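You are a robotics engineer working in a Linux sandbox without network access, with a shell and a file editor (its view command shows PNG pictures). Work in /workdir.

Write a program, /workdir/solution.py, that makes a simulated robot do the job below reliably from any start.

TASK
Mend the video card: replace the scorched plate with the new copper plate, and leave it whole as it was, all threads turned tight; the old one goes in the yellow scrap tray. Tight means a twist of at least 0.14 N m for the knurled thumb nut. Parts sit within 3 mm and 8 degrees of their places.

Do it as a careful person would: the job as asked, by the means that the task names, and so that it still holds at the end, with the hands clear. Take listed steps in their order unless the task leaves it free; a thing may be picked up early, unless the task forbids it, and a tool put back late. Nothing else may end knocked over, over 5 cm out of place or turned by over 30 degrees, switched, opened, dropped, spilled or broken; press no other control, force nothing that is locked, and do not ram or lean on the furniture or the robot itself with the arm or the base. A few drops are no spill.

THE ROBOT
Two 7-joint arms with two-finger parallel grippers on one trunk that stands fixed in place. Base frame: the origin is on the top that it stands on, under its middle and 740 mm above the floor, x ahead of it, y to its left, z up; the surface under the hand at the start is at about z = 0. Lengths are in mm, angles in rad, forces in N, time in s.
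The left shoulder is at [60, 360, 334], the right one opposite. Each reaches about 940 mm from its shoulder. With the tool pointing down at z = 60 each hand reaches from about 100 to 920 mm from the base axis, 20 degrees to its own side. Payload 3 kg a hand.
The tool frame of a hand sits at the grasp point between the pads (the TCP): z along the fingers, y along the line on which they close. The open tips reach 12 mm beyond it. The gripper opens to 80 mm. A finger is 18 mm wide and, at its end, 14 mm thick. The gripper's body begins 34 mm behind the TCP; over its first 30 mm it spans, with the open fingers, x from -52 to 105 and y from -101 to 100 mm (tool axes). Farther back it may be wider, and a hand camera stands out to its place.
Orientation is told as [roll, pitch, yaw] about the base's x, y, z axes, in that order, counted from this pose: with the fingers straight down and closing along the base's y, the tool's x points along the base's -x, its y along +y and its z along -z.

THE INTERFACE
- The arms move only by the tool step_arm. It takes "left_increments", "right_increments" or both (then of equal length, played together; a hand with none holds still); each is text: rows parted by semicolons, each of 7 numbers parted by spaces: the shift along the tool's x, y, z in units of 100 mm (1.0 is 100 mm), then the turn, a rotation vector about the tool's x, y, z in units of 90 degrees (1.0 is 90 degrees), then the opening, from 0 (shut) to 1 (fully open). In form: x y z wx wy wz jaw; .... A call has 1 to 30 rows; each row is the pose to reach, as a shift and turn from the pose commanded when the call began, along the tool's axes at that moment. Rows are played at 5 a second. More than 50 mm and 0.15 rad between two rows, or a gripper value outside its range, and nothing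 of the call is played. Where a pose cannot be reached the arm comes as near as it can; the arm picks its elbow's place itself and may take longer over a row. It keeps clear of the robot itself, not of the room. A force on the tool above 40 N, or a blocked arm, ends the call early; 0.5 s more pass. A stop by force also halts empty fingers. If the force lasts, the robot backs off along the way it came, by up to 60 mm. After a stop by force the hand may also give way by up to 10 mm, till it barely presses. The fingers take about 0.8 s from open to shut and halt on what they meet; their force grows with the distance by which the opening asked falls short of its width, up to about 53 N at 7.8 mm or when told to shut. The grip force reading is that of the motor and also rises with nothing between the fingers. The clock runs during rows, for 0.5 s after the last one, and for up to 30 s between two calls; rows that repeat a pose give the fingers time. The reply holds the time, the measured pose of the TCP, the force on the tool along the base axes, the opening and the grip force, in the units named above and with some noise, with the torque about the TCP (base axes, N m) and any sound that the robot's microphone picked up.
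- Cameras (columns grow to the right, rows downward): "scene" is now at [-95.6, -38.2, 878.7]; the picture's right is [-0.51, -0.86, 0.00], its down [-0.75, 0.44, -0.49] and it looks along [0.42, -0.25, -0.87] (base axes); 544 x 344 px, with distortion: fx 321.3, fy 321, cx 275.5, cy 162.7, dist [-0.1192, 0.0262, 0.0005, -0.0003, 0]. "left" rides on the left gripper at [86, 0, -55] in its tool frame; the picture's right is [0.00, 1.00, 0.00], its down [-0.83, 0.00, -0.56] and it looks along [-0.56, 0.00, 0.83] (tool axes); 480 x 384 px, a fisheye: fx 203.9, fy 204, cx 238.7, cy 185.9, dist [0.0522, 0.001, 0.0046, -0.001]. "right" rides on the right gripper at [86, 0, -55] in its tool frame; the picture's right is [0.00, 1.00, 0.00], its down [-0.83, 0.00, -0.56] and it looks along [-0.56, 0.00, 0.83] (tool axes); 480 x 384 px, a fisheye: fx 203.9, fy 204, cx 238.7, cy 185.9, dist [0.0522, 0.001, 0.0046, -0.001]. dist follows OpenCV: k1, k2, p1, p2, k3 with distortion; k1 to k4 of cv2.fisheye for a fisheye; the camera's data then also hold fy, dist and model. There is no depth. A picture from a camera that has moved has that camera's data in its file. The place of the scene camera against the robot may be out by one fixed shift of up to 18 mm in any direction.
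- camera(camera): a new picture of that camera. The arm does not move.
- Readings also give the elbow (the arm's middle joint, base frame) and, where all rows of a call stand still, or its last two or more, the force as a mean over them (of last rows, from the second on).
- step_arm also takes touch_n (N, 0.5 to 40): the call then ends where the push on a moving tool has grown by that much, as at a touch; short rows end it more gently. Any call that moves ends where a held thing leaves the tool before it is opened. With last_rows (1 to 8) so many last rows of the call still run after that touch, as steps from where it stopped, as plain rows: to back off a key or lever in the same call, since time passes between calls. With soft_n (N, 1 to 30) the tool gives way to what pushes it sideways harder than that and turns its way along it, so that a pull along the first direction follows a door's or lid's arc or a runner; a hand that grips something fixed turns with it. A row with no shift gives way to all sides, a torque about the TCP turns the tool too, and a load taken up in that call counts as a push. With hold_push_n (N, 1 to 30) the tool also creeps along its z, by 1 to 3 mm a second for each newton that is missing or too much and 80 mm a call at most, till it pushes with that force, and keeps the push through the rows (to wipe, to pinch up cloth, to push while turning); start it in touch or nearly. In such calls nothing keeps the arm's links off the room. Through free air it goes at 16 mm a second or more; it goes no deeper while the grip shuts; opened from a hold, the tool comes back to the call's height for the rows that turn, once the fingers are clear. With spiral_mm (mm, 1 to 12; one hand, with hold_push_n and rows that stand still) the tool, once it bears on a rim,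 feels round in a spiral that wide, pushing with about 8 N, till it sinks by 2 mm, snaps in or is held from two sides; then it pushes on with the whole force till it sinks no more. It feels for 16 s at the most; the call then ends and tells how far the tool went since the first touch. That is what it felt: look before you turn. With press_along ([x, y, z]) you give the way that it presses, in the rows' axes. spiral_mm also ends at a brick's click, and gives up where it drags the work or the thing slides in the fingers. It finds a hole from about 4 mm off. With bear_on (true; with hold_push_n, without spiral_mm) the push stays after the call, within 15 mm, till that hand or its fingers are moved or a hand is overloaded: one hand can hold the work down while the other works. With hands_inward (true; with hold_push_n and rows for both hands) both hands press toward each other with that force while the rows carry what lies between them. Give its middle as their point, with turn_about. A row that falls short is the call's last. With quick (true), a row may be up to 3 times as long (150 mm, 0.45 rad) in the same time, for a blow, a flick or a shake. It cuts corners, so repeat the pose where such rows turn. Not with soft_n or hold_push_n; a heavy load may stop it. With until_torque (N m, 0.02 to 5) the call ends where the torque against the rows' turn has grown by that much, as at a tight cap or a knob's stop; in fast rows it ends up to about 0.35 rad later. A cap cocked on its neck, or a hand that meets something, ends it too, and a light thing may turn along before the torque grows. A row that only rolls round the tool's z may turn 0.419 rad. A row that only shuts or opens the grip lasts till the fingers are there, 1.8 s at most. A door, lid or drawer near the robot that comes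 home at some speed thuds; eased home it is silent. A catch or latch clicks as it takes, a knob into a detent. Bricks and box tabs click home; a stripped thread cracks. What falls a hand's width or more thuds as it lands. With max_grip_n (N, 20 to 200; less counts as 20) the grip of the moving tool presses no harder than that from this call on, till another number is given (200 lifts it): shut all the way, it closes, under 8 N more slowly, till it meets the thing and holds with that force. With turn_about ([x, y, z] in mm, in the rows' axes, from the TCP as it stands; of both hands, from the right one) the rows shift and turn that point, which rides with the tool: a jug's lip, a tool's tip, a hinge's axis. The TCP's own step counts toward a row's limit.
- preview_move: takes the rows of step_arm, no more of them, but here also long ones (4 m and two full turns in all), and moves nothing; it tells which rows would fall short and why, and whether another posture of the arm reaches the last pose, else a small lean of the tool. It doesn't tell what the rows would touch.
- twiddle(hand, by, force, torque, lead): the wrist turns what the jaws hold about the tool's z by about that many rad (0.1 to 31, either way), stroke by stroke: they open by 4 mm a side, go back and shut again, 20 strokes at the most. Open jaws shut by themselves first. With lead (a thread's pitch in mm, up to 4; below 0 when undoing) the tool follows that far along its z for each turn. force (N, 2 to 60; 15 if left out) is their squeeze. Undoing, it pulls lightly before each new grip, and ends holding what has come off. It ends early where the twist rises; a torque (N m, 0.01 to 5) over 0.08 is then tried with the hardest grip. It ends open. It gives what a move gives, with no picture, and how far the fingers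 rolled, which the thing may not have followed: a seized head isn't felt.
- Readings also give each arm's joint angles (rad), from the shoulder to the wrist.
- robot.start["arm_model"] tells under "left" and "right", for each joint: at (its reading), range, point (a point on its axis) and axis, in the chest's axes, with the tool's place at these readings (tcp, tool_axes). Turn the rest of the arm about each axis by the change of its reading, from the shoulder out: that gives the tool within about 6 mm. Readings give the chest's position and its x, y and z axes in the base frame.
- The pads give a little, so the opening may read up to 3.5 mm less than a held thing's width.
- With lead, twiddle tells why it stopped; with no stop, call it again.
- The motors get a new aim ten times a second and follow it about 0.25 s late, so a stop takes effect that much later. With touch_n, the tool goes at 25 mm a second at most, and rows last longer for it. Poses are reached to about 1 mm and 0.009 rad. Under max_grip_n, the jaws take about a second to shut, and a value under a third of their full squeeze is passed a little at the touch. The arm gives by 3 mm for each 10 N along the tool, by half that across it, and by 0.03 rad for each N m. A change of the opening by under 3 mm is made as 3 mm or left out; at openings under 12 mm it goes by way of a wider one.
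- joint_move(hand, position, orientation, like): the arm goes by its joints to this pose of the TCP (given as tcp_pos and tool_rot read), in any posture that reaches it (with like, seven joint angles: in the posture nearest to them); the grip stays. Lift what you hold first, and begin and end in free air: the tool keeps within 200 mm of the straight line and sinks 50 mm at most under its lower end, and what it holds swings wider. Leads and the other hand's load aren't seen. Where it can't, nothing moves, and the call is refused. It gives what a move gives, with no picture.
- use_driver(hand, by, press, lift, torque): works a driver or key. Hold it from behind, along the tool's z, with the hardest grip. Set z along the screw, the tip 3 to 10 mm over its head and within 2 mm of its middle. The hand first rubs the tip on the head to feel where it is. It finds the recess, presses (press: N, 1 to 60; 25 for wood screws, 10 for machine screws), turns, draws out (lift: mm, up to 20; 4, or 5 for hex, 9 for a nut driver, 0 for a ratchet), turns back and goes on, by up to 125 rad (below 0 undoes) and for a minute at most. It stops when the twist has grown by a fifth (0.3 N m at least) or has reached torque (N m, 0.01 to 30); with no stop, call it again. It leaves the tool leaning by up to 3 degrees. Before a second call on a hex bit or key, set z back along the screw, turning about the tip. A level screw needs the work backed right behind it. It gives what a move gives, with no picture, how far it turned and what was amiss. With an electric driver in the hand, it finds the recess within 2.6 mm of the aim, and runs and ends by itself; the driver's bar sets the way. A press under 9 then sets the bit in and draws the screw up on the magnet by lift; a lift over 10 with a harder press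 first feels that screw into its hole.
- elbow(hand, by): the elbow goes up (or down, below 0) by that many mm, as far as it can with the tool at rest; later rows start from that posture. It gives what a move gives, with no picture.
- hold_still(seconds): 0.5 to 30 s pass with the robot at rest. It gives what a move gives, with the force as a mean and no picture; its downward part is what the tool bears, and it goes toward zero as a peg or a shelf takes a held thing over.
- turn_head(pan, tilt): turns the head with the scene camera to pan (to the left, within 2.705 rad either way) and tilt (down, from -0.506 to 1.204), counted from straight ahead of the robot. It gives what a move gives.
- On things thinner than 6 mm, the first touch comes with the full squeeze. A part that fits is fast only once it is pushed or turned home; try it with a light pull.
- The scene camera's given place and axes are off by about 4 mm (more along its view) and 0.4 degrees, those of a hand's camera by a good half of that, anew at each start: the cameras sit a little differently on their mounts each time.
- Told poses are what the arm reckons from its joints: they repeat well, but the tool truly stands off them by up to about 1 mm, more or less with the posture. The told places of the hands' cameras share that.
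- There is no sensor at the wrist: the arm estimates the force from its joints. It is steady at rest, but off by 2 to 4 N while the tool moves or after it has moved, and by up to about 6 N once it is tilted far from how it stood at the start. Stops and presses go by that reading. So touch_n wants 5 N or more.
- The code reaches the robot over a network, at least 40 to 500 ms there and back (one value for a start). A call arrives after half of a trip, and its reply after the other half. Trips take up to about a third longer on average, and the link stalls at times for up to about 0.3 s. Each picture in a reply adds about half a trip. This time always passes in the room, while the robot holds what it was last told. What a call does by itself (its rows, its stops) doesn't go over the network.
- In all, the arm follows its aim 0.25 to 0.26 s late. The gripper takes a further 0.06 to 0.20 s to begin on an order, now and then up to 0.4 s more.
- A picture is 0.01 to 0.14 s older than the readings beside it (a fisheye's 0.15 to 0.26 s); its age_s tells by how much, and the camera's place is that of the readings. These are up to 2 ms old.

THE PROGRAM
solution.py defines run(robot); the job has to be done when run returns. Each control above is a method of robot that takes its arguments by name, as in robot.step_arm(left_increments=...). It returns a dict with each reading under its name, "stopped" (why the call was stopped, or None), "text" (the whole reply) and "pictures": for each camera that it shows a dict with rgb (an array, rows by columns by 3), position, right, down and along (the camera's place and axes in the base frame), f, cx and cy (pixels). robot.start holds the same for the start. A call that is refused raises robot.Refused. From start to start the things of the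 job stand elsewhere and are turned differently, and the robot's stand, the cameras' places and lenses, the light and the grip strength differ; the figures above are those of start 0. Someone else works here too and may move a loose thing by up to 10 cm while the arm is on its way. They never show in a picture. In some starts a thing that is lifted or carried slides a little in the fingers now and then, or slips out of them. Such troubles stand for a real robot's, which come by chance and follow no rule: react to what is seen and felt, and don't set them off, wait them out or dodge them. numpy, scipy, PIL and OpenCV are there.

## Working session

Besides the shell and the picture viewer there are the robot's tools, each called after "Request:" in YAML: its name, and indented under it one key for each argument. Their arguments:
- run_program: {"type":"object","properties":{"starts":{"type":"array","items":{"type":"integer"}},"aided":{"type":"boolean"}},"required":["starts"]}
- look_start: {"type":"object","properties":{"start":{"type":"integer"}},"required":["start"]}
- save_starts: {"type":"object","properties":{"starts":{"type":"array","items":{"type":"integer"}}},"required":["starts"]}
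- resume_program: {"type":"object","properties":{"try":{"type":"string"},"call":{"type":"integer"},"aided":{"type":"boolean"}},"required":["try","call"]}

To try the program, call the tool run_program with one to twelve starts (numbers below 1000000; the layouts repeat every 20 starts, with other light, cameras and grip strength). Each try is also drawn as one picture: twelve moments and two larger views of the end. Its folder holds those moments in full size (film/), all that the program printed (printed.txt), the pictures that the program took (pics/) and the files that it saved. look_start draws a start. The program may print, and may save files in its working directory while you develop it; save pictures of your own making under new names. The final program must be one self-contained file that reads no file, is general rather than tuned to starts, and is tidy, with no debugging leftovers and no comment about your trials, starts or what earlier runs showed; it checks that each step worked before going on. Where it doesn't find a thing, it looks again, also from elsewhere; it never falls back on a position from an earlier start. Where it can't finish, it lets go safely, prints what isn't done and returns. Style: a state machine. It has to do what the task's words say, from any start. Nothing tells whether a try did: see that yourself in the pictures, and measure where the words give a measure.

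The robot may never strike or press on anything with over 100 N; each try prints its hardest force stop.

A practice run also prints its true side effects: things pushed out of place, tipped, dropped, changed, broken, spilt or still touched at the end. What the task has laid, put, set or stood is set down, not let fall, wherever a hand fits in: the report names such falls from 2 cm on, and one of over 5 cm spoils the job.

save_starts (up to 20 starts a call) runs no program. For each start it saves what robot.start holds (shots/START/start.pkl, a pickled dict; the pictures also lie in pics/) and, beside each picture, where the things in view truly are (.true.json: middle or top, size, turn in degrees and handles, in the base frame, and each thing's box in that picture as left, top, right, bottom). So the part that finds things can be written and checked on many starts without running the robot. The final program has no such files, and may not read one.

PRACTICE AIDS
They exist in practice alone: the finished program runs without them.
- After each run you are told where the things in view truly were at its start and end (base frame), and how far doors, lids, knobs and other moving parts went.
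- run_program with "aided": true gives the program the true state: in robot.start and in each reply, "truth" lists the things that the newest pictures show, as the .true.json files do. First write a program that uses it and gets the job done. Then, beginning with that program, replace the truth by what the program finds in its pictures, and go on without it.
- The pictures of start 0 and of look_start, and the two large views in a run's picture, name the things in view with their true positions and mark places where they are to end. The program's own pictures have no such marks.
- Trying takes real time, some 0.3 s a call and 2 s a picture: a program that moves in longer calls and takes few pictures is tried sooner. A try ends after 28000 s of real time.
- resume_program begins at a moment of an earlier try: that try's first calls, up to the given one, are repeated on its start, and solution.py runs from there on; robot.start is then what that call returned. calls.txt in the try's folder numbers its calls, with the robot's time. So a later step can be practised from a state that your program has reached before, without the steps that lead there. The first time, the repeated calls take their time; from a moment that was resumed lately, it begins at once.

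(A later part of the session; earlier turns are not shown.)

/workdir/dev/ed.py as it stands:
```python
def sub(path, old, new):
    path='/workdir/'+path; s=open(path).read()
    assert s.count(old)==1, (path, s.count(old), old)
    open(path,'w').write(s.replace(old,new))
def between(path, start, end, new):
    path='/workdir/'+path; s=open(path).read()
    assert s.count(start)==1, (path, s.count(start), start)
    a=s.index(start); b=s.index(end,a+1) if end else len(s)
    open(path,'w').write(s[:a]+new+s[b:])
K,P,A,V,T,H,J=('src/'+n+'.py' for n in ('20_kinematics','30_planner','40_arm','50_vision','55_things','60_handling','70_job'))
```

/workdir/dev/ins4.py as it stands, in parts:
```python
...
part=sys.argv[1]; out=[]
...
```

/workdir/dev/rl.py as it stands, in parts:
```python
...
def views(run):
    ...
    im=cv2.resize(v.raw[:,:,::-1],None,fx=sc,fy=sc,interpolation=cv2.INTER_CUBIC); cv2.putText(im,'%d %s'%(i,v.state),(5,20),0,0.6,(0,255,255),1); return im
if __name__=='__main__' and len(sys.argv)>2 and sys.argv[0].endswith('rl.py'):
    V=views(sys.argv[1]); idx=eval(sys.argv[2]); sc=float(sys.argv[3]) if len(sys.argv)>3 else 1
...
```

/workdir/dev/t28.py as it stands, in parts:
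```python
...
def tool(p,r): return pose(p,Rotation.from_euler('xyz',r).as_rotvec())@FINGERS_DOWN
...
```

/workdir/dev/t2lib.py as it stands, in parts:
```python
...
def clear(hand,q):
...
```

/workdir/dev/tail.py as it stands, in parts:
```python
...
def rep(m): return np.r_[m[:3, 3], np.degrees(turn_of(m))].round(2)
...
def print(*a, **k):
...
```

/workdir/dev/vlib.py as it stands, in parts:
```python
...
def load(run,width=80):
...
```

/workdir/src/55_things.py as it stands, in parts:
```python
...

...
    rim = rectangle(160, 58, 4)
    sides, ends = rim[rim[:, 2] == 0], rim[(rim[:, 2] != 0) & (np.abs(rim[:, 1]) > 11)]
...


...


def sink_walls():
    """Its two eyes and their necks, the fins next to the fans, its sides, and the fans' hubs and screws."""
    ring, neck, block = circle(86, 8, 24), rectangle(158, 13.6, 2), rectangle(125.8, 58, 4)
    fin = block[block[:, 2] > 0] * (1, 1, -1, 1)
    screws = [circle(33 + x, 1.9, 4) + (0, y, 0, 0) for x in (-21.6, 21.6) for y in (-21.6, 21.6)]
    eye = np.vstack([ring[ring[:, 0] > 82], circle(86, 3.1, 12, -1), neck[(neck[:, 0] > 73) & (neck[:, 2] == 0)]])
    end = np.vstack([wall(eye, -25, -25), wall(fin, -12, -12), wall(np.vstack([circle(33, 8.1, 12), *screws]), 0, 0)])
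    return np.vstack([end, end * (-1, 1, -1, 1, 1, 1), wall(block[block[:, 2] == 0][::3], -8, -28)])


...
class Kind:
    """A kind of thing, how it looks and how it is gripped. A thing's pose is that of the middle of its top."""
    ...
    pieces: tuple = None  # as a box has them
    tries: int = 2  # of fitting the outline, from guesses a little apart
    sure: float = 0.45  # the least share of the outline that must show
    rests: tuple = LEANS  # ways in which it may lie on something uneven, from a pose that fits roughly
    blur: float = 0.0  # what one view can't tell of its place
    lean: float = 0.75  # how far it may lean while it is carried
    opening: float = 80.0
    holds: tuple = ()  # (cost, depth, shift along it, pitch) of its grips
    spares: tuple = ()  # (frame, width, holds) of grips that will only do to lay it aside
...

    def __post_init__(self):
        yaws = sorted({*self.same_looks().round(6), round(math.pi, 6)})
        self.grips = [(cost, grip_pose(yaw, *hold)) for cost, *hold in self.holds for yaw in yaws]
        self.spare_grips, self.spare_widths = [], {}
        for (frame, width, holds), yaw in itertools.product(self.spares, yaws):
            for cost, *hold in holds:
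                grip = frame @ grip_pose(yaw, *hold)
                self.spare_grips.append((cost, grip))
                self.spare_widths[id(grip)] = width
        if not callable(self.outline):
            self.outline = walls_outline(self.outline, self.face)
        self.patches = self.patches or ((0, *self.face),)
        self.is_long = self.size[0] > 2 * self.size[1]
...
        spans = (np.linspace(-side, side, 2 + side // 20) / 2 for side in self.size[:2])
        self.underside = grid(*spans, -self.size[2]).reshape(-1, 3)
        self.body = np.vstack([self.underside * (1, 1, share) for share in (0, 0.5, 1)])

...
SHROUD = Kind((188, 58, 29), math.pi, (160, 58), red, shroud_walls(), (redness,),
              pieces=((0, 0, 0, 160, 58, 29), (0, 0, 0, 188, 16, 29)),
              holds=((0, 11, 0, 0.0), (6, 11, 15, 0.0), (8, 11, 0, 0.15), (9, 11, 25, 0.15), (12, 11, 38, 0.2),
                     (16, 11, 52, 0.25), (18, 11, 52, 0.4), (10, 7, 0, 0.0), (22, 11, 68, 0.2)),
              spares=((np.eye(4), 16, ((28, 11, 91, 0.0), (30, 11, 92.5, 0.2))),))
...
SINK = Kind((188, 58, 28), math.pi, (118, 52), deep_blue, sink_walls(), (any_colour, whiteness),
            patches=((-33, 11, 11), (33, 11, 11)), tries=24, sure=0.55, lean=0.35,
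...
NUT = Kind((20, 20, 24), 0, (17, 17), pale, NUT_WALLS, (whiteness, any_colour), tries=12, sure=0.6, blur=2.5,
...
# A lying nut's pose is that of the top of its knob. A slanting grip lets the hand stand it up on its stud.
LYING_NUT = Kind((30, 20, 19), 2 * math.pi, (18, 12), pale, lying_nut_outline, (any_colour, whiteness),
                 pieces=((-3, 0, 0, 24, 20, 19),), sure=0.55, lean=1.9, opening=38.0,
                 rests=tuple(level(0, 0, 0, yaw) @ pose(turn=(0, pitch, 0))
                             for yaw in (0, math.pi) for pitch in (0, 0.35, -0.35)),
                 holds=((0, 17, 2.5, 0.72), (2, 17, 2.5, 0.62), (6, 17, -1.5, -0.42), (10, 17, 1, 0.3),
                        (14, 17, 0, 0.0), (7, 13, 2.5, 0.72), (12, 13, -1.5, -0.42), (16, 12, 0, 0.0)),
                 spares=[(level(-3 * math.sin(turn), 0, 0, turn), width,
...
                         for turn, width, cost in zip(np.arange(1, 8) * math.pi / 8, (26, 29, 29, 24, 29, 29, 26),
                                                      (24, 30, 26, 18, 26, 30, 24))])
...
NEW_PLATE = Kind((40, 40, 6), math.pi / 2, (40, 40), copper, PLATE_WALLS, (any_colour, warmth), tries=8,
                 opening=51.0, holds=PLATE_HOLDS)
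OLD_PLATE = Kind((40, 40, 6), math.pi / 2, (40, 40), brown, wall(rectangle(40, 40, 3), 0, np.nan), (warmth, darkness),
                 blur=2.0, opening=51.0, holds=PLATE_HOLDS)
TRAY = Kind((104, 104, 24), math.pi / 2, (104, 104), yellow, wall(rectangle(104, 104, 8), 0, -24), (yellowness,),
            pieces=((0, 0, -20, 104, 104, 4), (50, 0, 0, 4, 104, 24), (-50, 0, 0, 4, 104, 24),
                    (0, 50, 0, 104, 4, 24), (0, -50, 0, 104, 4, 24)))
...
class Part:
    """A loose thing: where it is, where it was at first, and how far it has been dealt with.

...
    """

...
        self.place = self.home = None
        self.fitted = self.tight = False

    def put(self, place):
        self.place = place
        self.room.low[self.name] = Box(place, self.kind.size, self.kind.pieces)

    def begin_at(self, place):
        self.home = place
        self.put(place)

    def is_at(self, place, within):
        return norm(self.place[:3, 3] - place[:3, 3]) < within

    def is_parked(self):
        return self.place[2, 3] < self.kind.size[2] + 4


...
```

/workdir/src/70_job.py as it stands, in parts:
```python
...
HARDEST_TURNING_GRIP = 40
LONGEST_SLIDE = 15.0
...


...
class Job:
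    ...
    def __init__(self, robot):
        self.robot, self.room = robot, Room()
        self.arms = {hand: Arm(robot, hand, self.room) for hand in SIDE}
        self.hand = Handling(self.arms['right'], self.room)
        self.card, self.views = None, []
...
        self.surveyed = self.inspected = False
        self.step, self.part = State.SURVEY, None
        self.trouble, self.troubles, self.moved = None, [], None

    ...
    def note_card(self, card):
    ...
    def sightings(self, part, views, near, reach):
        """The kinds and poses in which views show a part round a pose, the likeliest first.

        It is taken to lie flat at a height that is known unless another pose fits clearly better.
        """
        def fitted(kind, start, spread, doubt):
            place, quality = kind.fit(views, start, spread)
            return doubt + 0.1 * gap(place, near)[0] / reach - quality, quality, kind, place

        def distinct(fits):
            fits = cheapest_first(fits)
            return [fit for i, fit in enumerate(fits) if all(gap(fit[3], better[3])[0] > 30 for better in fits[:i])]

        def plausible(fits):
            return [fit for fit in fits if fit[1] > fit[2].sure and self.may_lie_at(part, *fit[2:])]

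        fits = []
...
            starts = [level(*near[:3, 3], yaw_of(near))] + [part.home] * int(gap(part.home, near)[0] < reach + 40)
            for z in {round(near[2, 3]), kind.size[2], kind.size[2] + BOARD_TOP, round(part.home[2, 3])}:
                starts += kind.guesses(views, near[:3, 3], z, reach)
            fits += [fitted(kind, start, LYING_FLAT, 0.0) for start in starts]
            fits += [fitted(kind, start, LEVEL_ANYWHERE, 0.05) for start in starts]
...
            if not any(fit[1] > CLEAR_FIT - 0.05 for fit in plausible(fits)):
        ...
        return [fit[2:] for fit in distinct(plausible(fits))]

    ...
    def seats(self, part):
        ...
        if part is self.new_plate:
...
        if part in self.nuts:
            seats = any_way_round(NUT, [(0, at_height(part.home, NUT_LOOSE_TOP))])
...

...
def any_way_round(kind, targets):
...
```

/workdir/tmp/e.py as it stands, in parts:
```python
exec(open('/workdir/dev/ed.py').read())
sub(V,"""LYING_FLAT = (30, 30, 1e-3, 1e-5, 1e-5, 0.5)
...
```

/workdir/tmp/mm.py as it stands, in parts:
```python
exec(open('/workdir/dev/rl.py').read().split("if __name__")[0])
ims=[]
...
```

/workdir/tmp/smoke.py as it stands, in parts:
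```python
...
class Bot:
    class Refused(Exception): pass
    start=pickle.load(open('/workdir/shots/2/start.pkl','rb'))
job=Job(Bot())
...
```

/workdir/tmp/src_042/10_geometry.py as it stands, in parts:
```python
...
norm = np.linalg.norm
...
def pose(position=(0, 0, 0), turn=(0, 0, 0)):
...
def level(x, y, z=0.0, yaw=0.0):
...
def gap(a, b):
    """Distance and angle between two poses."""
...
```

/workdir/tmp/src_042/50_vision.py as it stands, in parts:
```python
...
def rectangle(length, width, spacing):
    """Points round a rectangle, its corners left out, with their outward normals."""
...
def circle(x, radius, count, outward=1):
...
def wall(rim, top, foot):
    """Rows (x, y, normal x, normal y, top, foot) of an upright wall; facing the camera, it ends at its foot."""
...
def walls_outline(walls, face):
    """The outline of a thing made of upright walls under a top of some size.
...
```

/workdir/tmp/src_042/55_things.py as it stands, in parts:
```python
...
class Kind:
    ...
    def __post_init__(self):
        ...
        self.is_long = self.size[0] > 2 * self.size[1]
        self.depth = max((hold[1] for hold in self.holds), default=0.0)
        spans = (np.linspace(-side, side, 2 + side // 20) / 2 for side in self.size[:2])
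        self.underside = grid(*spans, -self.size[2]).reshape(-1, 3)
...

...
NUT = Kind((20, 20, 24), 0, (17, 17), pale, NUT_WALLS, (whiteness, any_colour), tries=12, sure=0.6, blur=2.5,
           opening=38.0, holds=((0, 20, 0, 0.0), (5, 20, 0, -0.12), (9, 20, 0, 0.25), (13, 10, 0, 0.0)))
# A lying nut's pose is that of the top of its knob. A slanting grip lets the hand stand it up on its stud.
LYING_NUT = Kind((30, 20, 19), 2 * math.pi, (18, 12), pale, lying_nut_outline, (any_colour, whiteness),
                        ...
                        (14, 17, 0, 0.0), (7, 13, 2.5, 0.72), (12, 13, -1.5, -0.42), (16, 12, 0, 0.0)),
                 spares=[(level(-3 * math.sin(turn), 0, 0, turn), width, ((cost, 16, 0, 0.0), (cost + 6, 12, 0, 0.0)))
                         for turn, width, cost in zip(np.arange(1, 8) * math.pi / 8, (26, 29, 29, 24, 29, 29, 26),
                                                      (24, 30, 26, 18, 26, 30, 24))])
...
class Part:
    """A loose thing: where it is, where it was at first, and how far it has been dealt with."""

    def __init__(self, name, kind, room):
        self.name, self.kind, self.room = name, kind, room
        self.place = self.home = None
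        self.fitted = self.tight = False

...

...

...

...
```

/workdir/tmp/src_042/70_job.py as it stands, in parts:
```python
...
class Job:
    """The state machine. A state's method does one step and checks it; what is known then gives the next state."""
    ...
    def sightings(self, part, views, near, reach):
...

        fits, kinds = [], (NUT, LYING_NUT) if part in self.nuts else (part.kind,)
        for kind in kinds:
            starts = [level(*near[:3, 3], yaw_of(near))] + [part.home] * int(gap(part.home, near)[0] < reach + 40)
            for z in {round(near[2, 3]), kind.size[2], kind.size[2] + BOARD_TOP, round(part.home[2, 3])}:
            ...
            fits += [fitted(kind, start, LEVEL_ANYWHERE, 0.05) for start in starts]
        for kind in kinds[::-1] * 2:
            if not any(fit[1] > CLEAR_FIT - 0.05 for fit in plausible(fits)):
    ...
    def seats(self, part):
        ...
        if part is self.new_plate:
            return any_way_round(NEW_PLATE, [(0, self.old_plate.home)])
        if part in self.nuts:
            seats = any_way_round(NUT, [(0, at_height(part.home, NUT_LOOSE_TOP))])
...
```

```bash
cd /workdir && rm -rf tmp/src_042 && cp -r src tmp/src_042 && cat > tmp/e1.py <<'E'
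exec(open('/workdir/dev/ed.py').read())
sub(T,'''def sink_walls():''','''def overturned_shroud_outline():
    rim = rectangle(160, 58, 4)
    sides, ends = rim[rim[:, 2] == 0], rim[(rim[:, 2] != 0) & (np.abs(rim[:, 1]) > 11)]
    fans = [wall(circle(x, 22.6, 24, -1), -27, -29) for x in (-33, 33)]
    boss = circle(86, 8, 24)
    boss = wall(boss[boss[:, 0] > 84], 0, -29)
    walls = [wall(sides, -18.5, -29), wall(ends, 0, -29), *fans, boss, boss * (-1, 1, -1, 1, 1, 1)]
    return walls_outline(np.vstack(walls), (0, 0))


def tipped_shroud_outline():
    """Its top stands upright, with the ends pointing along -y."""
    top, end = rectangle(154, 10.5, 6), rectangle(3, 18, 1.5) + (78.5, -14.5, 0, 0)
    end = wall(end, 0, -58)
    return walls_outline(np.vstack([wall(top[top[:, 2] == 0], 0, -58), end, end * (-1, 1, -1, 1, 1, 1)]), (0, 0))


def sink_walls():''')
sub(T,'''        self.depth = max((hold[1] for hold in self.holds), default=0.0)
''','''        self.depth = max((hold[1] for hold in self.holds + sum((spare[2] for spare in self.spares), ())), default=0.0)
''')
sub(T,'''    spares: tuple = ()  # (frame, width, holds) of grips that will only do to lay it aside
''','''    spares: tuple = ()  # (frame, width, holds) of grips that will only do to lay it aside
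    righted: object = None  # of a fallen thing: the pose over the table from which it settles nearer to upright
''')
sub(T,'''SINK = Kind(''','''# A fallen shroud is pinched by an end wall and rolled: from its back onto its side, and from there onto its feet.
OVERTURNED_SHROUD = Kind((188, 58, 29), math.pi, (160, 58), red, overturned_shroud_outline(), (redness,),
                         sure=0.7, lean=1.9, righted=pose((0, -15, 29), (math.pi / 2, 0, 0)),
                         spares=[(level(x, y, 0, math.pi / 2), 3, ((0, 15, 0, -0.45), (3, 15, 0, -0.3), (6, 15, 0, 0.6)))
                                 for x in (-78.5, 78.5) for y in (-24, 24)])
TIPPED_SHROUD = Kind((188, 48, 58), 2 * math.pi, (160, 10), red, tipped_shroud_outline(), (redness,),
                     pieces=((0, -9, 0, 188, 29, 58),), sure=0.7, lean=1.9, righted=pose((0, -9, 50), (1.05, 0, 0)),
                     spares=[(level(x, -19, 0, math.pi / 2), 3, ((0, 15, 0, -0.25), (4, 15, 0, 0.0), (6, 15, 0, 0.25)))
                             for x in (-78.5, 78.5)])
SINK = Kind(''')
sub(T,'''(9, 20, 0, 0.25), (13, 10, 0, 0.0)))
''','''(9, 20, 0, 0.25), (13, 10, 0, 0.0)),
           spares=((np.eye(4), 20, ((24, 18, 0, 0.5), (30, 18, 0, 0.7))),))
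''')
sub(T,'''                 spares=[(level(-3 * math.sin(turn), 0, 0, turn), width, ((cost, 16, 0, 0.0), (cost + 6, 12, 0, 0.0)))
''','''                 spares=[(level(-3 * math.sin(turn), 0, 0, turn), width,
                          ((cost, 16, 0, 0.0), (cost + 6, 12, 0, 0.0), (cost + 8, 16, 0, 0.4), (cost + 12, 16, 0, 0.7)))
''')
sub(T,'''    """A loose thing: where it is, where it was at first, and how far it has been dealt with."""

    def __init__(self, name, kind, room):
        self.name, self.kind, self.room = name, kind, room
''','''    """A loose thing: where it is, where it was at first, and how far it has been dealt with.

    Each of the ways in which it may lie counts as a kind; the first is the usual one.
    """

    def __init__(self, name, room, *kinds):
        self.name, self.room, self.kinds, self.kind = name, room, kinds, kinds[0]
''')
between(J,"        self.shroud = Part(","        self.surveyed = self.inspected",'''        self.shroud = Part('shroud', self.room, SHROUD, TIPPED_SHROUD, OVERTURNED_SHROUD)
        self.sink = Part('heat sink', self.room, SINK)
        self.old_plate = Part('scorched plate', self.room, OLD_PLATE)
        self.new_plate = Part('copper plate', self.room, NEW_PLATE)
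        self.tray = Part('tray', self.room, TRAY)
        self.nuts = [Part(name, self.room, NUT, LYING_NUT) for name in ('first nut', 'second nut')]
''')
sub(J,'''        fits, kinds = [], (NUT, LYING_NUT) if part in self.nuts else (part.kind,)
        for kind in kinds:
''','''        fits = []
        for kind in part.kinds:
''')
sub(J,"for kind in kinds[::-1] * 2:","for kind in part.kinds[::-1] * 2:")
sub(J,'''            return any_way_round(NEW_PLATE, [(0, self.old_plate.home)])
''','''            ways = any_way_round(NEW_PLATE, [(0, self.old_plate.home)])
            return [(QUARTER_TURN_COST * (gap(seat, part.home)[1] > math.pi / 4), seat) for _, seat in ways]
''')
sub(J,'''LONGEST_SLIDE = 15.0
''','''LONGEST_SLIDE = 15.0
QUARTER_TURN_COST = 15.0
''')
E
python3 tmp/e1.py && cat > dev/fallen.py <<'E'
"""sightings of the shroud in logged recover views"""
exec(open('/workdir/dev/rl.py').read().split("if __name__")[0])
class Bot:
    class Refused(Exception): pass
    start=pickle.load(open('/workdir/shots/2/start.pkl','rb'))
KN={id(v):k for k,v in list(globals().items()) if isinstance(v,Kind)}
_fit=Kind.fit; Q={}
def fit(s,*a,**k):
    r=_fit(s,*a,**k); Q[id(r[0])]=(r[1],r[0]); return r
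Kind.fit=fit
def tr(v,name): return next((t for t in v.truth if name in t['name']),None)
for run in sys.argv[1].split(','):
    V=views(run); job=Job(Bot()); t=next(tr(v,'shroud') for v in V[1:] if tr(v,'shroud'))
    job.note_card(level(*t['centre'][:2],0,math.radians(t['yaw'])))
    for n in job.nuts: job.room.low.pop(n.name)
    idx=[i for i,v in enumerate(V) if v.state=='RECOVER']; done=0
    while idx and done<3:
        grp=[i for i in idx[:4] if norm(V[i].tool[:3,3]-V[idx[0]].tool[:3,3])<15]; idx=idx[len(grp):]
        t=next((tr(V[i],'shroud') for i in grp if tr(V[i],'shroud')),None)
        if t is None or norm(np.array(t['centre'][:2])-V[grp[0]].tool[:2,3])>200: continue
        done+=1; t0=time.time(); high=V[grp[0]].tool[2,3]>250
        near=level(*(np.array(t['centre'][:2])+(30,-20)),90,math.radians(t['yaw'])+0.3)
        S=job.sightings(job.shroud,[V[i] for i in grp],near,400 if high else 70)
        print(run,grp,'high' if high else 'low','truth',t['centre'],t['yaw'],t['tilt'],'%.0fs'%(time.time()-t0))
        for k,p in S[:2]: print('     ',KN[id(k)],rep(p),'q%.2f'%Q[id(p)][0])
        best={}
        print('      ',end='')
        Q.clear(); print(flush=True)
E
cat dev/lib.py | head -20; OMP_NUM_THREADS=1 python3 dev/fallen.py 042_start106,034_start1,042_start125,033_start1,034_start13,031_start0
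```

```text
import glob,sys,json,pickle,time
for _f in sorted(glob.glob('/workdir/src/*.py')):
    exec(compile(open(_f).read(),_f,'exec'))
np.set_printoptions(linewidth=200,suppress=True,precision=2)
def trace(*a): pass
LEAF={15:None,16:None}
def layout(i):
    T=[]
    for f in glob.glob(f'/workdir/shots/{i}/pics/*.true.json'): T+=json.load(open(f))['things']
    out={}
    for t in T:
        if 'centre' in t: out.setdefault(t['name'],level(*t['centre'],math.radians(t['yaw'])))
    return out
042_start106 [17, 18, 19, 20] low truth [259.0, 377.0, 15.0] -144.0 180 7s
      OVERTURNED_SHROUD [258.91 377.6   29.     0.    -0.    36.  ] q0.82
      
042_start106 [21, 22, 23, 24] high truth [259.0, 377.0, 15.0] -144.0 180 20s
      OVERTURNED_SHROUD [259.22 377.55  29.    -0.    -0.    36.13] q0.88
      
042_start106 [25, 26, 27, 28] high truth [259.0, 377.0, 15.0] -144.0 180 22s
      OVERTURNED_SHROUD [260.03 378.23  29.    -0.    -0.    36.03] q0.82
      
034_start1 [34, 35, 36, 37] low truth [345.0, -274.0, 29.0] -104.0 90 9s
      TIPPED_SHROUD [ 355.36 -274.04   58.16    0.     -0.   -104.25] q0.71
      
034_start1 [38, 39, 40, 41] high truth [345.0, -274.0, 29.0] -104.0 90 24s
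      
034_start1 [42, 43, 44, 45] high truth [345.0, -274.0, 29.0] -104.0 90 24s
      
042_start125 [17, 18, 19, 20] low truth [298.0, 264.0, 15.0] -84.0 0 7s
      SHROUD [297.63 264.71  29.    -0.    -0.    95.61] q0.99
      
033_start1 [34] low truth [204.0, -237.0, 29.0] -105.0 35 3s
      SHROUD [ 195.1  -234.79   40.78  -30.38  -22.91   72.25] q0.98
      
033_start1 [36, 37, 39, 40] low truth [204.0, -237.0, 29.0] -105.0 35 9s
      SHROUD [ 195.21 -235.14   40.17  -30.57  -23.34   72.1 ] q0.98
      
033_start1 [42, 43] low truth [204.0, -237.0, 29.0] -105.0 35 5s
      SHROUD [ 195.01 -234.46   39.72  -30.4   -23.08   72.18] q0.95
      
034_start13 [17, 18, 19] low truth [249.0, -447.0, 34.0] -140.0 25 7s
      SHROUD [ 252.6  -452.71   47.87   24.77    1.35   41.2 ] q0.97
      
034_start13 [57, 58, 59] low truth [244.0, -380.0, 37.0] -90.0 0 6s
      SHROUD [ 245.08 -378.93   52.     -0.     -0.    -90.14] q0.98
      
031_start0 [16] low truth [238.0, -233.0, 57.0] -100.0 4 4s
      SHROUD [ 238.99 -232.85   72.08   -3.15    4.53   80.17] q1.00
      SHROUD [ 231.45 -275.33   74.15   -7.01    1.18   80.35] q0.72
      
```

```bash
cd /workdir; wc -l src/*.py; cat src/55_things.py
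```

```text
   112 src/10_geometry.py
   157 src/20_kinematics.py
   294 src/30_planner.py
   205 src/40_arm.py
   275 src/50_vision.py
   340 src/55_things.py
   395 src/60_handling.py
   528 src/70_job.py
  2306 total
# ----------------------------------------------------------------------------- the things of the job

STUD_SPACING = 86.0
BOARD_TOP = 12.0
STUD_TOP = 65.5
SHROUD_TOP = 52.0
FAN_TOP = 48.0
SEAT_TOP = 20.0
NUT_TOP = 76.0
NUT_LOOSE_TOP = 81.0
NUT_AXIS_DEPTH = 9.75
HOLDER_TOP = 19.0
TRAY_FLOOR = 4.0
LEAFLET_WIDTH = 420.0
LEAFLET_LEAN = 0.47
CLEAR_FIT = 0.85
LEANS = tuple(pose(turn=turn) for turn in ((0, 0, 0), (0.3, 0, 0), (-0.3, 0, 0), (0, 0.2, 0), (0, -0.2, 0)))
# (x, y, top, length, width) of the card's base, lugs, board, edge connector, pocket and clamps.
CARD_PIECES = ((0, 0, 5, 226, 92), (0, 0, 9, 268, 24), (0, 0, 12, 202, 70), (-23, -38, 12, 88, 8), (0, 0, 17, 46, 46),
               (70, 38, 16, 18, 15), (70, -38, 16, 18, 15), (-70, 38, 16, 18, 15))


def shroud_walls():
    rim = rectangle(160, 58, 4)
    sides, ends = rim[rim[:, 2] == 0], rim[(rim[:, 2] != 0) & (np.abs(rim[:, 1]) > 11)]
    fans = [wall(circle(x, 22.6, 32, -1), 0, np.nan) for x in (-33, 33)]
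    return np.vstack([wall(sides, 0, -10.5), wall(ends, 0, np.nan), *fans])


def overturned_shroud_outline():
    rim = rectangle(160, 58, 4)
    sides, ends = rim[rim[:, 2] == 0], rim[(rim[:, 2] != 0) & (np.abs(rim[:, 1]) > 11)]
    fans = [wall(circle(x, 22.6, 24, -1), -27, -29) for x in (-33, 33)]
    boss = circle(86, 8, 24)
    boss = wall(boss[boss[:, 0] > 84], 0, -29)
    walls = [wall(sides, -18.5, -29), wall(ends, 0, -29), *fans, boss, boss * (-1, 1, -1, 1, 1, 1)]
    return walls_outline(np.vstack(walls), (0, 0))


def tipped_shroud_outline():
    """Its top stands upright, with the ends pointing along -y."""
    top, end = rectangle(154, 10.5, 6), rectangle(3, 18, 1.5) + (78.5, -14.5, 0, 0)
    end = wall(end, 0, -58)
    return walls_outline(np.vstack([wall(top[top[:, 2] == 0], 0, -58), end, end * (-1, 1, -1, 1, 1, 1)]), (0, 0))


def sink_walls():
    """Its two eyes and their necks, the fins next to the fans, its sides, and the fans' hubs and screws."""
    ring, neck, block = circle(86, 8, 24), rectangle(158, 13.6, 2), rectangle(125.8, 58, 4)
    fin = block[block[:, 2] > 0] * (1, 1, -1, 1)
    screws = [circle(33 + x, 1.9, 4) + (0, y, 0, 0) for x in (-21.6, 21.6) for y in (-21.6, 21.6)]
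    eye = np.vstack([ring[ring[:, 0] > 82], circle(86, 3.1, 12, -1), neck[(neck[:, 0] > 73) & (neck[:, 2] == 0)]])
    end = np.vstack([wall(eye, -25, -25), wall(fin, -12, -12), wall(np.vstack([circle(33, 8.1, 12), *screws]), 0, 0)])
    return np.vstack([end, end * (-1, 1, -1, 1, 1, 1), wall(block[block[:, 2] == 0][::3], -8, -28)])


def card_walls():
    """The long sides of its base, its edge connector, its clamps and its memory chips."""
    base = rectangle(226, 92, 6)
    walls = [wall(base[base[:, 2] == 0], 5, 0), wall(rectangle(87, 8, 4) + (-23, -38.5, 0, 0), 11.8, 10)]
    walls += [wall(rectangle(16, 13, 4) + (x, y, 0, 0), 16, 16) for x, y in ((70, 37), (70, -37), (-70, 37))]
    walls += [wall(rectangle(12, 14, 4) + (x, y, 0, 0), 13, 13) for x in (-52, -36, 36, 52) for y in (-16, 16)]
    return np.vstack(walls)


def lying_nut_outline(eye):
    """The rims, the hole and the flanks of a nut with its axis along x, as far as it doesn't hide them itself."""
    eye = eye + (0, 0, NUT_AXIS_DEPTH)
    towards, distance = math.atan2(eye[2], eye[1]), math.hypot(eye[1], eye[2])
    rows = []
    for x, radius, count in ((9, 9.9, 24), (-9, 9.9, 24), (-15, 6.6, 16), (9, 2.6, 8), (-15, 2.6, 8)):
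        edge_on = abs(eye[0] - x) < 0.3 * distance
        rows += [(x, radius, angle, np.sign(x)) for angle in np.arange(count) * 2 * math.pi / count
                 if not edge_on or radius * math.cos(angle) > 3]
    for radius, xs in ((9.9, range(-8, 9, 2)), (6.6, (-14, -12.5, -11))):
        rows += [(x, radius, side * math.acos(min(1.0, radius / distance)), 0) for x in xs for side in (-1, 1)]
    x, radius, angle, end = np.array(rows).T
    cos, sin = np.cos(angle + towards), np.sin(angle + towards)
    points = np.stack([x, radius * cos, radius * sin], -1)
    rays = points + np.linspace(1, 28, 14)[:, None, None] * (eye - points) / norm(eye - points, axis=-1, keepdims=True)
    girth = 9.6 * (np.abs(rays[..., 0]) < 8.8) + 6.3 * (np.abs(rays[..., 0] + 11.8) < 3)
    seen = (norm(rays[..., 1:], axis=-1) >= girth).all(0)
    normals, tangents = np.stack([end, cos, sin], -1), np.stack([end == 0, -sin * end, cos * end], -1)
    return points[seen] - (0, 0, NUT_AXIS_DEPTH), normals[seen], tangents[seen]


def unrolled(place):
    """A lying nut's pose turned about its axis, so that its top is up."""
    axis = place @ level(0, 0, -NUT_AXIS_DEPTH)
    return level(*axis[:3, 3], yaw_of(axis)) @ pose(turn=(0, -math.asin(axis[2, 0]), 0)) @ level(0, 0, NUT_AXIS_DEPTH)


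def grip_pose(yaw, depth, along, pitch):
    """The tool in a part's frame, with its camera's side raised by pitch and its tips so deep under the top."""
    tip = 12 * math.cos(pitch) + 9 * abs(math.sin(pitch))
    return level(0, 0, 0, yaw) @ level(along, 0, tip - depth) @ FINGERS_DOWN @ pose(turn=(0, pitch, 0))


@dataclasses.dataclass(eq=False)
class Kind:
    """A kind of thing, how it looks and how it is gripped. A thing's pose is that of the middle of its top."""

    size: tuple
    period: float  # the turn that leaves it the same, 0 if any does
    face: tuple  # the size of its top
    colour: object
    outline: object  # a function of the eye, or rows of walls
    channels: tuple  # images in which its outline may show
    patches: tuple = ()  # (x, length, width) of what has its colour, if not the whole top
    pieces: tuple = None  # as a box has them
    tries: int = 2  # of fitting the outline, from guesses a little apart
    sure: float = 0.45  # the least share of the outline that must show
    rests: tuple = LEANS  # ways in which it may lie on something uneven, from a pose that fits roughly
    blur: float = 0.0  # what one view can't tell of its place
    lean: float = 0.75  # how far it may lean while it is carried
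    opening: float = 80.0
    holds: tuple = ()  # (cost, depth, shift along it, pitch) of its grips
    spares: tuple = ()  # (frame, width, holds) of grips that will only do to lay it aside
    righted: object = None  # of a fallen thing: the pose over the table from which it settles nearer to upright

    def __post_init__(self):
        yaws = sorted({*self.same_looks().round(6), round(math.pi, 6)})
        self.grips = [(cost, grip_pose(yaw, *hold)) for cost, *hold in self.holds for yaw in yaws]
        self.spare_grips, self.spare_widths = [], {}
        for (frame, width, holds), yaw in itertools.product(self.spares, yaws):
            for cost, *hold in holds:
                grip = frame @ grip_pose(yaw, *hold)
                self.spare_grips.append((cost, grip))
                self.spare_widths[id(grip)] = width
        if not callable(self.outline):
            self.outline = walls_outline(self.outline, self.face)
        self.patches = self.patches or ((0, *self.face),)
        self.is_long = self.size[0] > 2 * self.size[1]
        self.depth = max((hold[1] for hold in self.holds + sum((spare[2] for spare in self.spares), ())), default=0.0)
        spans = (np.linspace(-side, side, 2 + side // 20) / 2 for side in self.size[:2])
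        self.underside = grid(*spans, -self.size[2]).reshape(-1, 3)
        self.body = np.vstack([self.underside * (1, 1, share) for share in (0, 0.5, 1)])

    def width_in(self, grip):
        return self.spare_widths.get(id(grip), self.size[1])

    def same_looks(self):
        return np.arange(0, 2 * math.pi - 0.01, self.period or math.pi / 6)

    def fit(self, views, guess, spread=LYING_FLAT, frame=None):
        """The pose near a guess that fits the views, and how sure it is that this thing lies there."""
        spread = tuple(spread[:5]) + (spread[5] if self.period else 1e-5,)
        axes, chance, best = guess if frame is None else frame, np.random.default_rng(0), (guess, 0.0)
        face = np.array([grid(*(np.linspace(-side, side, 8) / 2 for side in size)) + (x, 0, 0)
                         for x, *size in self.patches])
        for attempt, channel in zip(range(self.tries), itertools.cycle(self.channels)):
            nudge = chance.normal(0, np.minimum(spread, (3, 3, 4, 0.03, 0.03, 0.04))) * (attempt >= len(self.channels))
            start = axes @ pose(nudge[:3], nudge[3:]) @ inv(axes) @ guess
            place, quality, _ = fit_outline(views, self, channel, start, spread, 7.0, frame)
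            if frame is None:
                quality *= min(1.0, float(mean_of(colour_at(views, self.colour, carry(place, face)), least=8)) / 0.45)
            if quality > best[1] + 0.03:
                best = place, quality
            if quality > CLEAR_FIT:
                break
        return best

    def fit_held(self, view, guess):
        """The same for a thing between the pads, where it can do little but sink and, if it is long, tip.

        From straight above its sinking doesn't show.
        """
        ray = guess[:3, 3] - view.eye
        spread = (1.2, 1, 0.1 + 10 * (1 - ray[2] ** 2 / (ray @ ray)), 0.005, 0.3 if self.is_long else 0.005, 0.01)
        return self.fit([view], guess, spread, level(*view.tool[:3, 3], yaw_of(view.tool)))

    def guesses(self, views, near, z, reach, count=4):
        """Poses at a height round a point where the thing's colour shows in about its shape."""
        step = max(2.0, self.face[1] / 12)
        offsets = np.arange(-reach - self.face[0], reach + self.face[0], step)
        points = grid(near[0] + offsets, near[1] + offsets, z)
        seen = mean_of(colour_at(views, self.colour, points), 0).astype(np.float32)
        half = math.ceil(0.75 * self.face[0] / step) + 3
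        patch = grid(*[np.arange(-half, half + 1) * step] * 2)
        yaws, scores = np.arange(0, max(self.period, 0.1), 0.13), []
        for yaw in yaws:
            turned = carry(level(0, 0, 0, -yaw), patch)[..., :2]
            beyond = np.min([(np.abs(turned - (x, 0)) - np.array(size) / 2).max(-1) for x, *size in self.patches], 0)
            inside, round_it = beyond < 0, (beyond > step) & (beyond < 4 * step)
            kernel = inside / inside.sum() - round_it / round_it.sum()
            scores.append(cv2.filter2D(seen, -1, kernel.astype(np.float32)))
        score = np.max(scores, 0) * (norm(points[..., :2] - near[:2], axis=-1) < reach)
        for _ in range(count):
            cell = np.unravel_index(score.argmax(), score.shape)
            if score[cell] < 0.12:
                return
            yaw = yaws[np.argmax([layer[cell] for layer in scores])]
            for turn in np.arange(8) * math.pi / 4 if self.period > math.pi else (0,):
                yield level(*points[cell], yaw + turn)
            score[norm(points - points[cell], axis=-1) < 0.7 * self.face[0]] = 0

    def find(self, views, near, z, reach, spread=LYING_FLAT):
        """The pose of the thing within reach of a point, or None."""
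        fits = [self.fit(views, guess, spread) for guess in self.guesses(views, near, z, reach)]
        place, quality = max(fits, key=lambda fit: fit[1], default=(None, 0.0))
        return place if quality > self.sure else None


NUT_WALLS = np.vstack([wall(circle(0, 9.9, 24), 0, 0), wall(circle(0, 2.6, 8, -1), 0, 0)])
PLATE_WALLS = np.vstack([wall(rectangle(40, 40, 3), 0, 0), wall(rectangle(40, 40, 3), np.nan, -6)])
PLATE_HOLDS = ((0, 4.5, 0, 0.0), (5, 4.5, 0, 0.2), (10, 4.5, 0, 0.4), (14, 4.5, 0, 0.5), (17, 4.5, 0, 0.58),
               (19, 4.5, 0, 0.65), (21, 4.5, 0, 0.72), (18, 3, 8, 0.3), (18, 3, -8, -0.3), (20, 3, 8, 0.45),
               (22, 3, 8, 0.58), (24, 3, 12, 0.52), (25, 3, 12, 0.62))
SHROUD = Kind((188, 58, 29), math.pi, (160, 58), red, shroud_walls(), (redness,),
              pieces=((0, 0, 0, 160, 58, 29), (0, 0, 0, 188, 16, 29)),
              holds=((0, 11, 0, 0.0), (6, 11, 15, 0.0), (8, 11, 0, 0.15), (9, 11, 25, 0.15), (12, 11, 38, 0.2),
                     (16, 11, 52, 0.25), (18, 11, 52, 0.4), (10, 7, 0, 0.0), (22, 11, 68, 0.2)),
              spares=((np.eye(4), 16, ((28, 11, 91, 0.0), (30, 11, 92.5, 0.2))),))
# A fallen shroud is pinched by an end wall and rolled: from its back onto its side, and from there onto its feet.
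OVERTURNED_SHROUD = Kind((188, 58, 29), math.pi, (160, 58), red, overturned_shroud_outline(), (redness,),
                         sure=0.7, lean=1.9, righted=pose((0, -15, 29), (math.pi / 2, 0, 0)),
                         spares=[(level(x, y, 0, math.pi / 2), 3, ((0, 15, 0, -0.45), (3, 15, 0, -0.3), (6, 15, 0, 0.6)))
                                 for x in (-78.5, 78.5) for y in (-24, 24)])
TIPPED_SHROUD = Kind((188, 48, 58), 2 * math.pi, (160, 10), red, tipped_shroud_outline(), (redness,),
                     pieces=((0, -9, 0, 188, 29, 58),), sure=0.7, lean=1.9, righted=pose((0, -9, 50), (1.05, 0, 0)),
                     spares=[(level(x, -19, 0, math.pi / 2), 3, ((0, 15, 0, -0.25), (4, 15, 0, 0.0), (6, 15, 0, 0.25)))
                             for x in (-78.5, 78.5)])
SINK = Kind((188, 58, 28), math.pi, (118, 52), deep_blue, sink_walls(), (any_colour, whiteness),
            patches=((-33, 11, 11), (33, 11, 11)), tries=24, sure=0.55, lean=0.35,
            pieces=((0, 0, 0, 118, 52, 8), (0, 0, -8, 126, 58, 20), (0, 0, -25, 188, 16, 3)),
            holds=((0, 24, 0, 0.15), (3, 24, 12, 0.2), (7, 24, 24, 0.25), (13, 24, 36, 0.3), (16, 24, 42, 0.2),
                   (19, 24, 48, 0.2), (24, 24, 53, 0.2), (9, 20, 0, 0.1), (14, 15, 0, 0.0), (24, 15, 22, 0.1)))
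NUT = Kind((20, 20, 24), 0, (17, 17), pale, NUT_WALLS, (whiteness, any_colour), tries=12, sure=0.6, blur=2.5,
           opening=38.0, holds=((0, 20, 0, 0.0), (5, 20, 0, -0.12), (9, 20, 0, 0.25), (13, 10, 0, 0.0)),
           spares=((np.eye(4), 20, ((24, 18, 0, 0.5), (30, 18, 0, 0.7))),))
# A lying nut's pose is that of the top of its knob. A slanting grip lets the hand stand it up on its stud.
LYING_NUT = Kind((30, 20, 19), 2 * math.pi, (18, 12), pale, lying_nut_outline, (any_colour, whiteness),
                 pieces=((-3, 0, 0, 24, 20, 19),), sure=0.55, lean=1.9, opening=38.0,
                 rests=tuple(level(0, 0, 0, yaw) @ pose(turn=(0, pitch, 0))
                             for yaw in (0, math.pi) for pitch in (0, 0.35, -0.35)),
                 holds=((0, 17, 2.5, 0.72), (2, 17, 2.5, 0.62), (6, 17, -1.5, -0.42), (10, 17, 1, 0.3),
                        (14, 17, 0, 0.0), (7, 13, 2.5, 0.72), (12, 13, -1.5, -0.42), (16, 12, 0, 0.0)),
                 spares=[(level(-3 * math.sin(turn), 0, 0, turn), width,
                          ((cost, 16, 0, 0.0), (cost + 6, 12, 0, 0.0), (cost + 8, 16, 0, 0.4), (cost + 12, 16, 0, 0.7)))
                         for turn, width, cost in zip(np.arange(1, 8) * math.pi / 8, (26, 29, 29, 24, 29, 29, 26),
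                                                      (24, 30, 26, 18, 26, 30, 24))])
KNOB_IN_NUT = pose((0, 0, -9), (0, -math.pi / 2, 0)) @ level(0, 0, NUT_AXIS_DEPTH)
NEW_PLATE = Kind((40, 40, 6), math.pi / 2, (40, 40), copper, PLATE_WALLS, (any_colour, warmth), tries=8,
                 opening=51.0, holds=PLATE_HOLDS)
OLD_PLATE = Kind((40, 40, 6), math.pi / 2, (40, 40), brown, wall(rectangle(40, 40, 3), 0, np.nan), (warmth, darkness),
                 blur=2.0, opening=51.0, holds=PLATE_HOLDS)
TRAY = Kind((104, 104, 24), math.pi / 2, (104, 104), yellow, wall(rectangle(104, 104, 8), 0, -24), (yellowness,),
            pieces=((0, 0, -20, 104, 104, 4), (50, 0, 0, 4, 104, 24), (-50, 0, 0, 4, 104, 24),
                    (0, 50, 0, 104, 4, 24), (0, -50, 0, 104, 4, 24)))
BARE_CARD = Kind((226, 92, 0), 2 * math.pi, (0, 0), None, card_walls(), (any_colour,))


class Part:
    """A loose thing: where it is, where it was at first, and how far it has been dealt with.

    Each of the ways in which it may lie counts as a kind; the first is the usual one.
    """

    def __init__(self, name, room, *kinds):
        self.name, self.room, self.kinds, self.kind = name, room, kinds, kinds[0]
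        self.place = self.home = None
        self.fitted = self.tight = False

    def put(self, place):
        self.place = place
        self.room.low[self.name] = Box(place, self.kind.size, self.kind.pieces)

    def begin_at(self, place):
        self.home = place
        self.put(place)

    def is_at(self, place, within):
        return norm(self.place[:3, 3] - place[:3, 3]) < within

    def is_parked(self):
        return self.place[2, 3] < self.kind.size[2] + 4


def red_patches(view):
    """Where a view shows large red patches on a blue ground, the likeliest first."""
    count, labels = cv2.connectedComponents(cv2.dilate(red(view).astype(np.uint8), np.ones((3, 3))))
    found = []
    for label in range(1, count):
        pixels = np.argwhere(labels == label)[:, ::-1]
        middle = view.on_plane(pixels.mean(0), SHROUD_TOP)
        if len(pixels) > 25 and norm(middle[:2]) < 900:
            ground = mean_of(colour_at([view], blue, middle * (1, 1, 0) + grid(*[np.linspace(-130, 130, 14)] * 2)))
            found.append((len(pixels) * (float(ground) + 0.02), middle))
    return [middle for _, middle in sorted(found, key=lambda item: -item[0])]


def find_leaflet(views, card):
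    """The pose of the middle of the leaflet's lower edge, with y pointing behind it, or None.

    Seen from the front it is a pale band of known width with the coloured table before and beside it.
    """
    step, half = 5.0, LEAFLET_WIDTH / 2
    offsets = np.arange(-600, 600, step)
    x, y = np.moveaxis(grid(np.arange(-56, 57) * step, np.arange(-8, 9) * step)[..., :2], -1, 0)
    band = (np.abs(x) < half) & (y > 0) & (y < 30)
    before = (np.abs(x) < half) & (y < 0) & (y > -30)
    beside = (np.abs(x) > half + 12) & (np.abs(y - 5) < 20)
    ground = grid(offsets, offsets)
    seen = mean_of(colour_at(views, paper, carry(card, ground)), 0).astype(np.float32)
    best, best_score = None, 0.45
    for yaw in np.arange(-0.7, 0.7, 0.02):
        cells = (carry(level(0, 0, 0, yaw), ground)[..., :2] - offsets[0]) / step
        turned = cv2.remap(seen, cells.astype(np.float32), None, cv2.INTER_LINEAR)
        inside, *outside = (cv2.filter2D(turned, -1, (part / part.sum()).astype(np.float32))
                            for part in (band, before, beside & (x < 0), beside & (x > 0)))
        score = inside - outside[0] - 0.25 * (outside[1] + outside[2])
        score *= (np.abs(ground[..., 0]) < 250) & (np.abs(ground[..., 1] - 210) < 160)
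        cell = np.unravel_index(score.argmax(), score.shape)
        if score[cell] > best_score:
            best, best_score = card @ level(0, 0, 0, yaw) @ level(*ground[cell]), score[cell]
    return best


def leaflet_solids(edge):
    face = edge @ pose(turn=(-LEAFLET_LEAN, 0, 0)) @ level(0, 10, 300)
    return [Box(face, (LEAFLET_WIDTH + 30, 20, 300)), Box(edge @ level(0, 170, 268), (LEAFLET_WIDTH + 30, 70, 268))]


def holder_solid(views, plate):
    """The copper plate lies on one of two posts on a pink board."""
    far_half = grid(np.linspace(0, 65, 8), np.linspace(-28, 28, 7), -8)
    ways = [at_height(plate, 13) @ level(0, 0, 0, yaw) @ level(39, 0) for yaw in NEW_PLATE.same_looks()]
    holder = max(ways, key=lambda way: mean_of(colour_at(views, pink, carry(way, far_half))))
    return Box(holder, (150, 70, 13), ((0, 0, -8, 150, 70, 5), (-39, 0, 0, 24, 24, 13), (39, 0, 0, 24, 24, 13)))


def card_solids(card):
    pieces = [(x, y, top - 18, length, width, top) for x, y, top, length, width in CARD_PIECES]
    solids = {'board': Box(card @ level(0, 0, 18), (262, 86, 18), pieces),
              'bracket': Box(card @ level(-101, 0, 28), (4, 76, 28))}
    for end in (-1, 1):
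        solids[f'stud {end}'] = Box(card @ level(end * STUD_SPACING, 0, STUD_TOP), (8, 8, STUD_TOP))
    return solids
```

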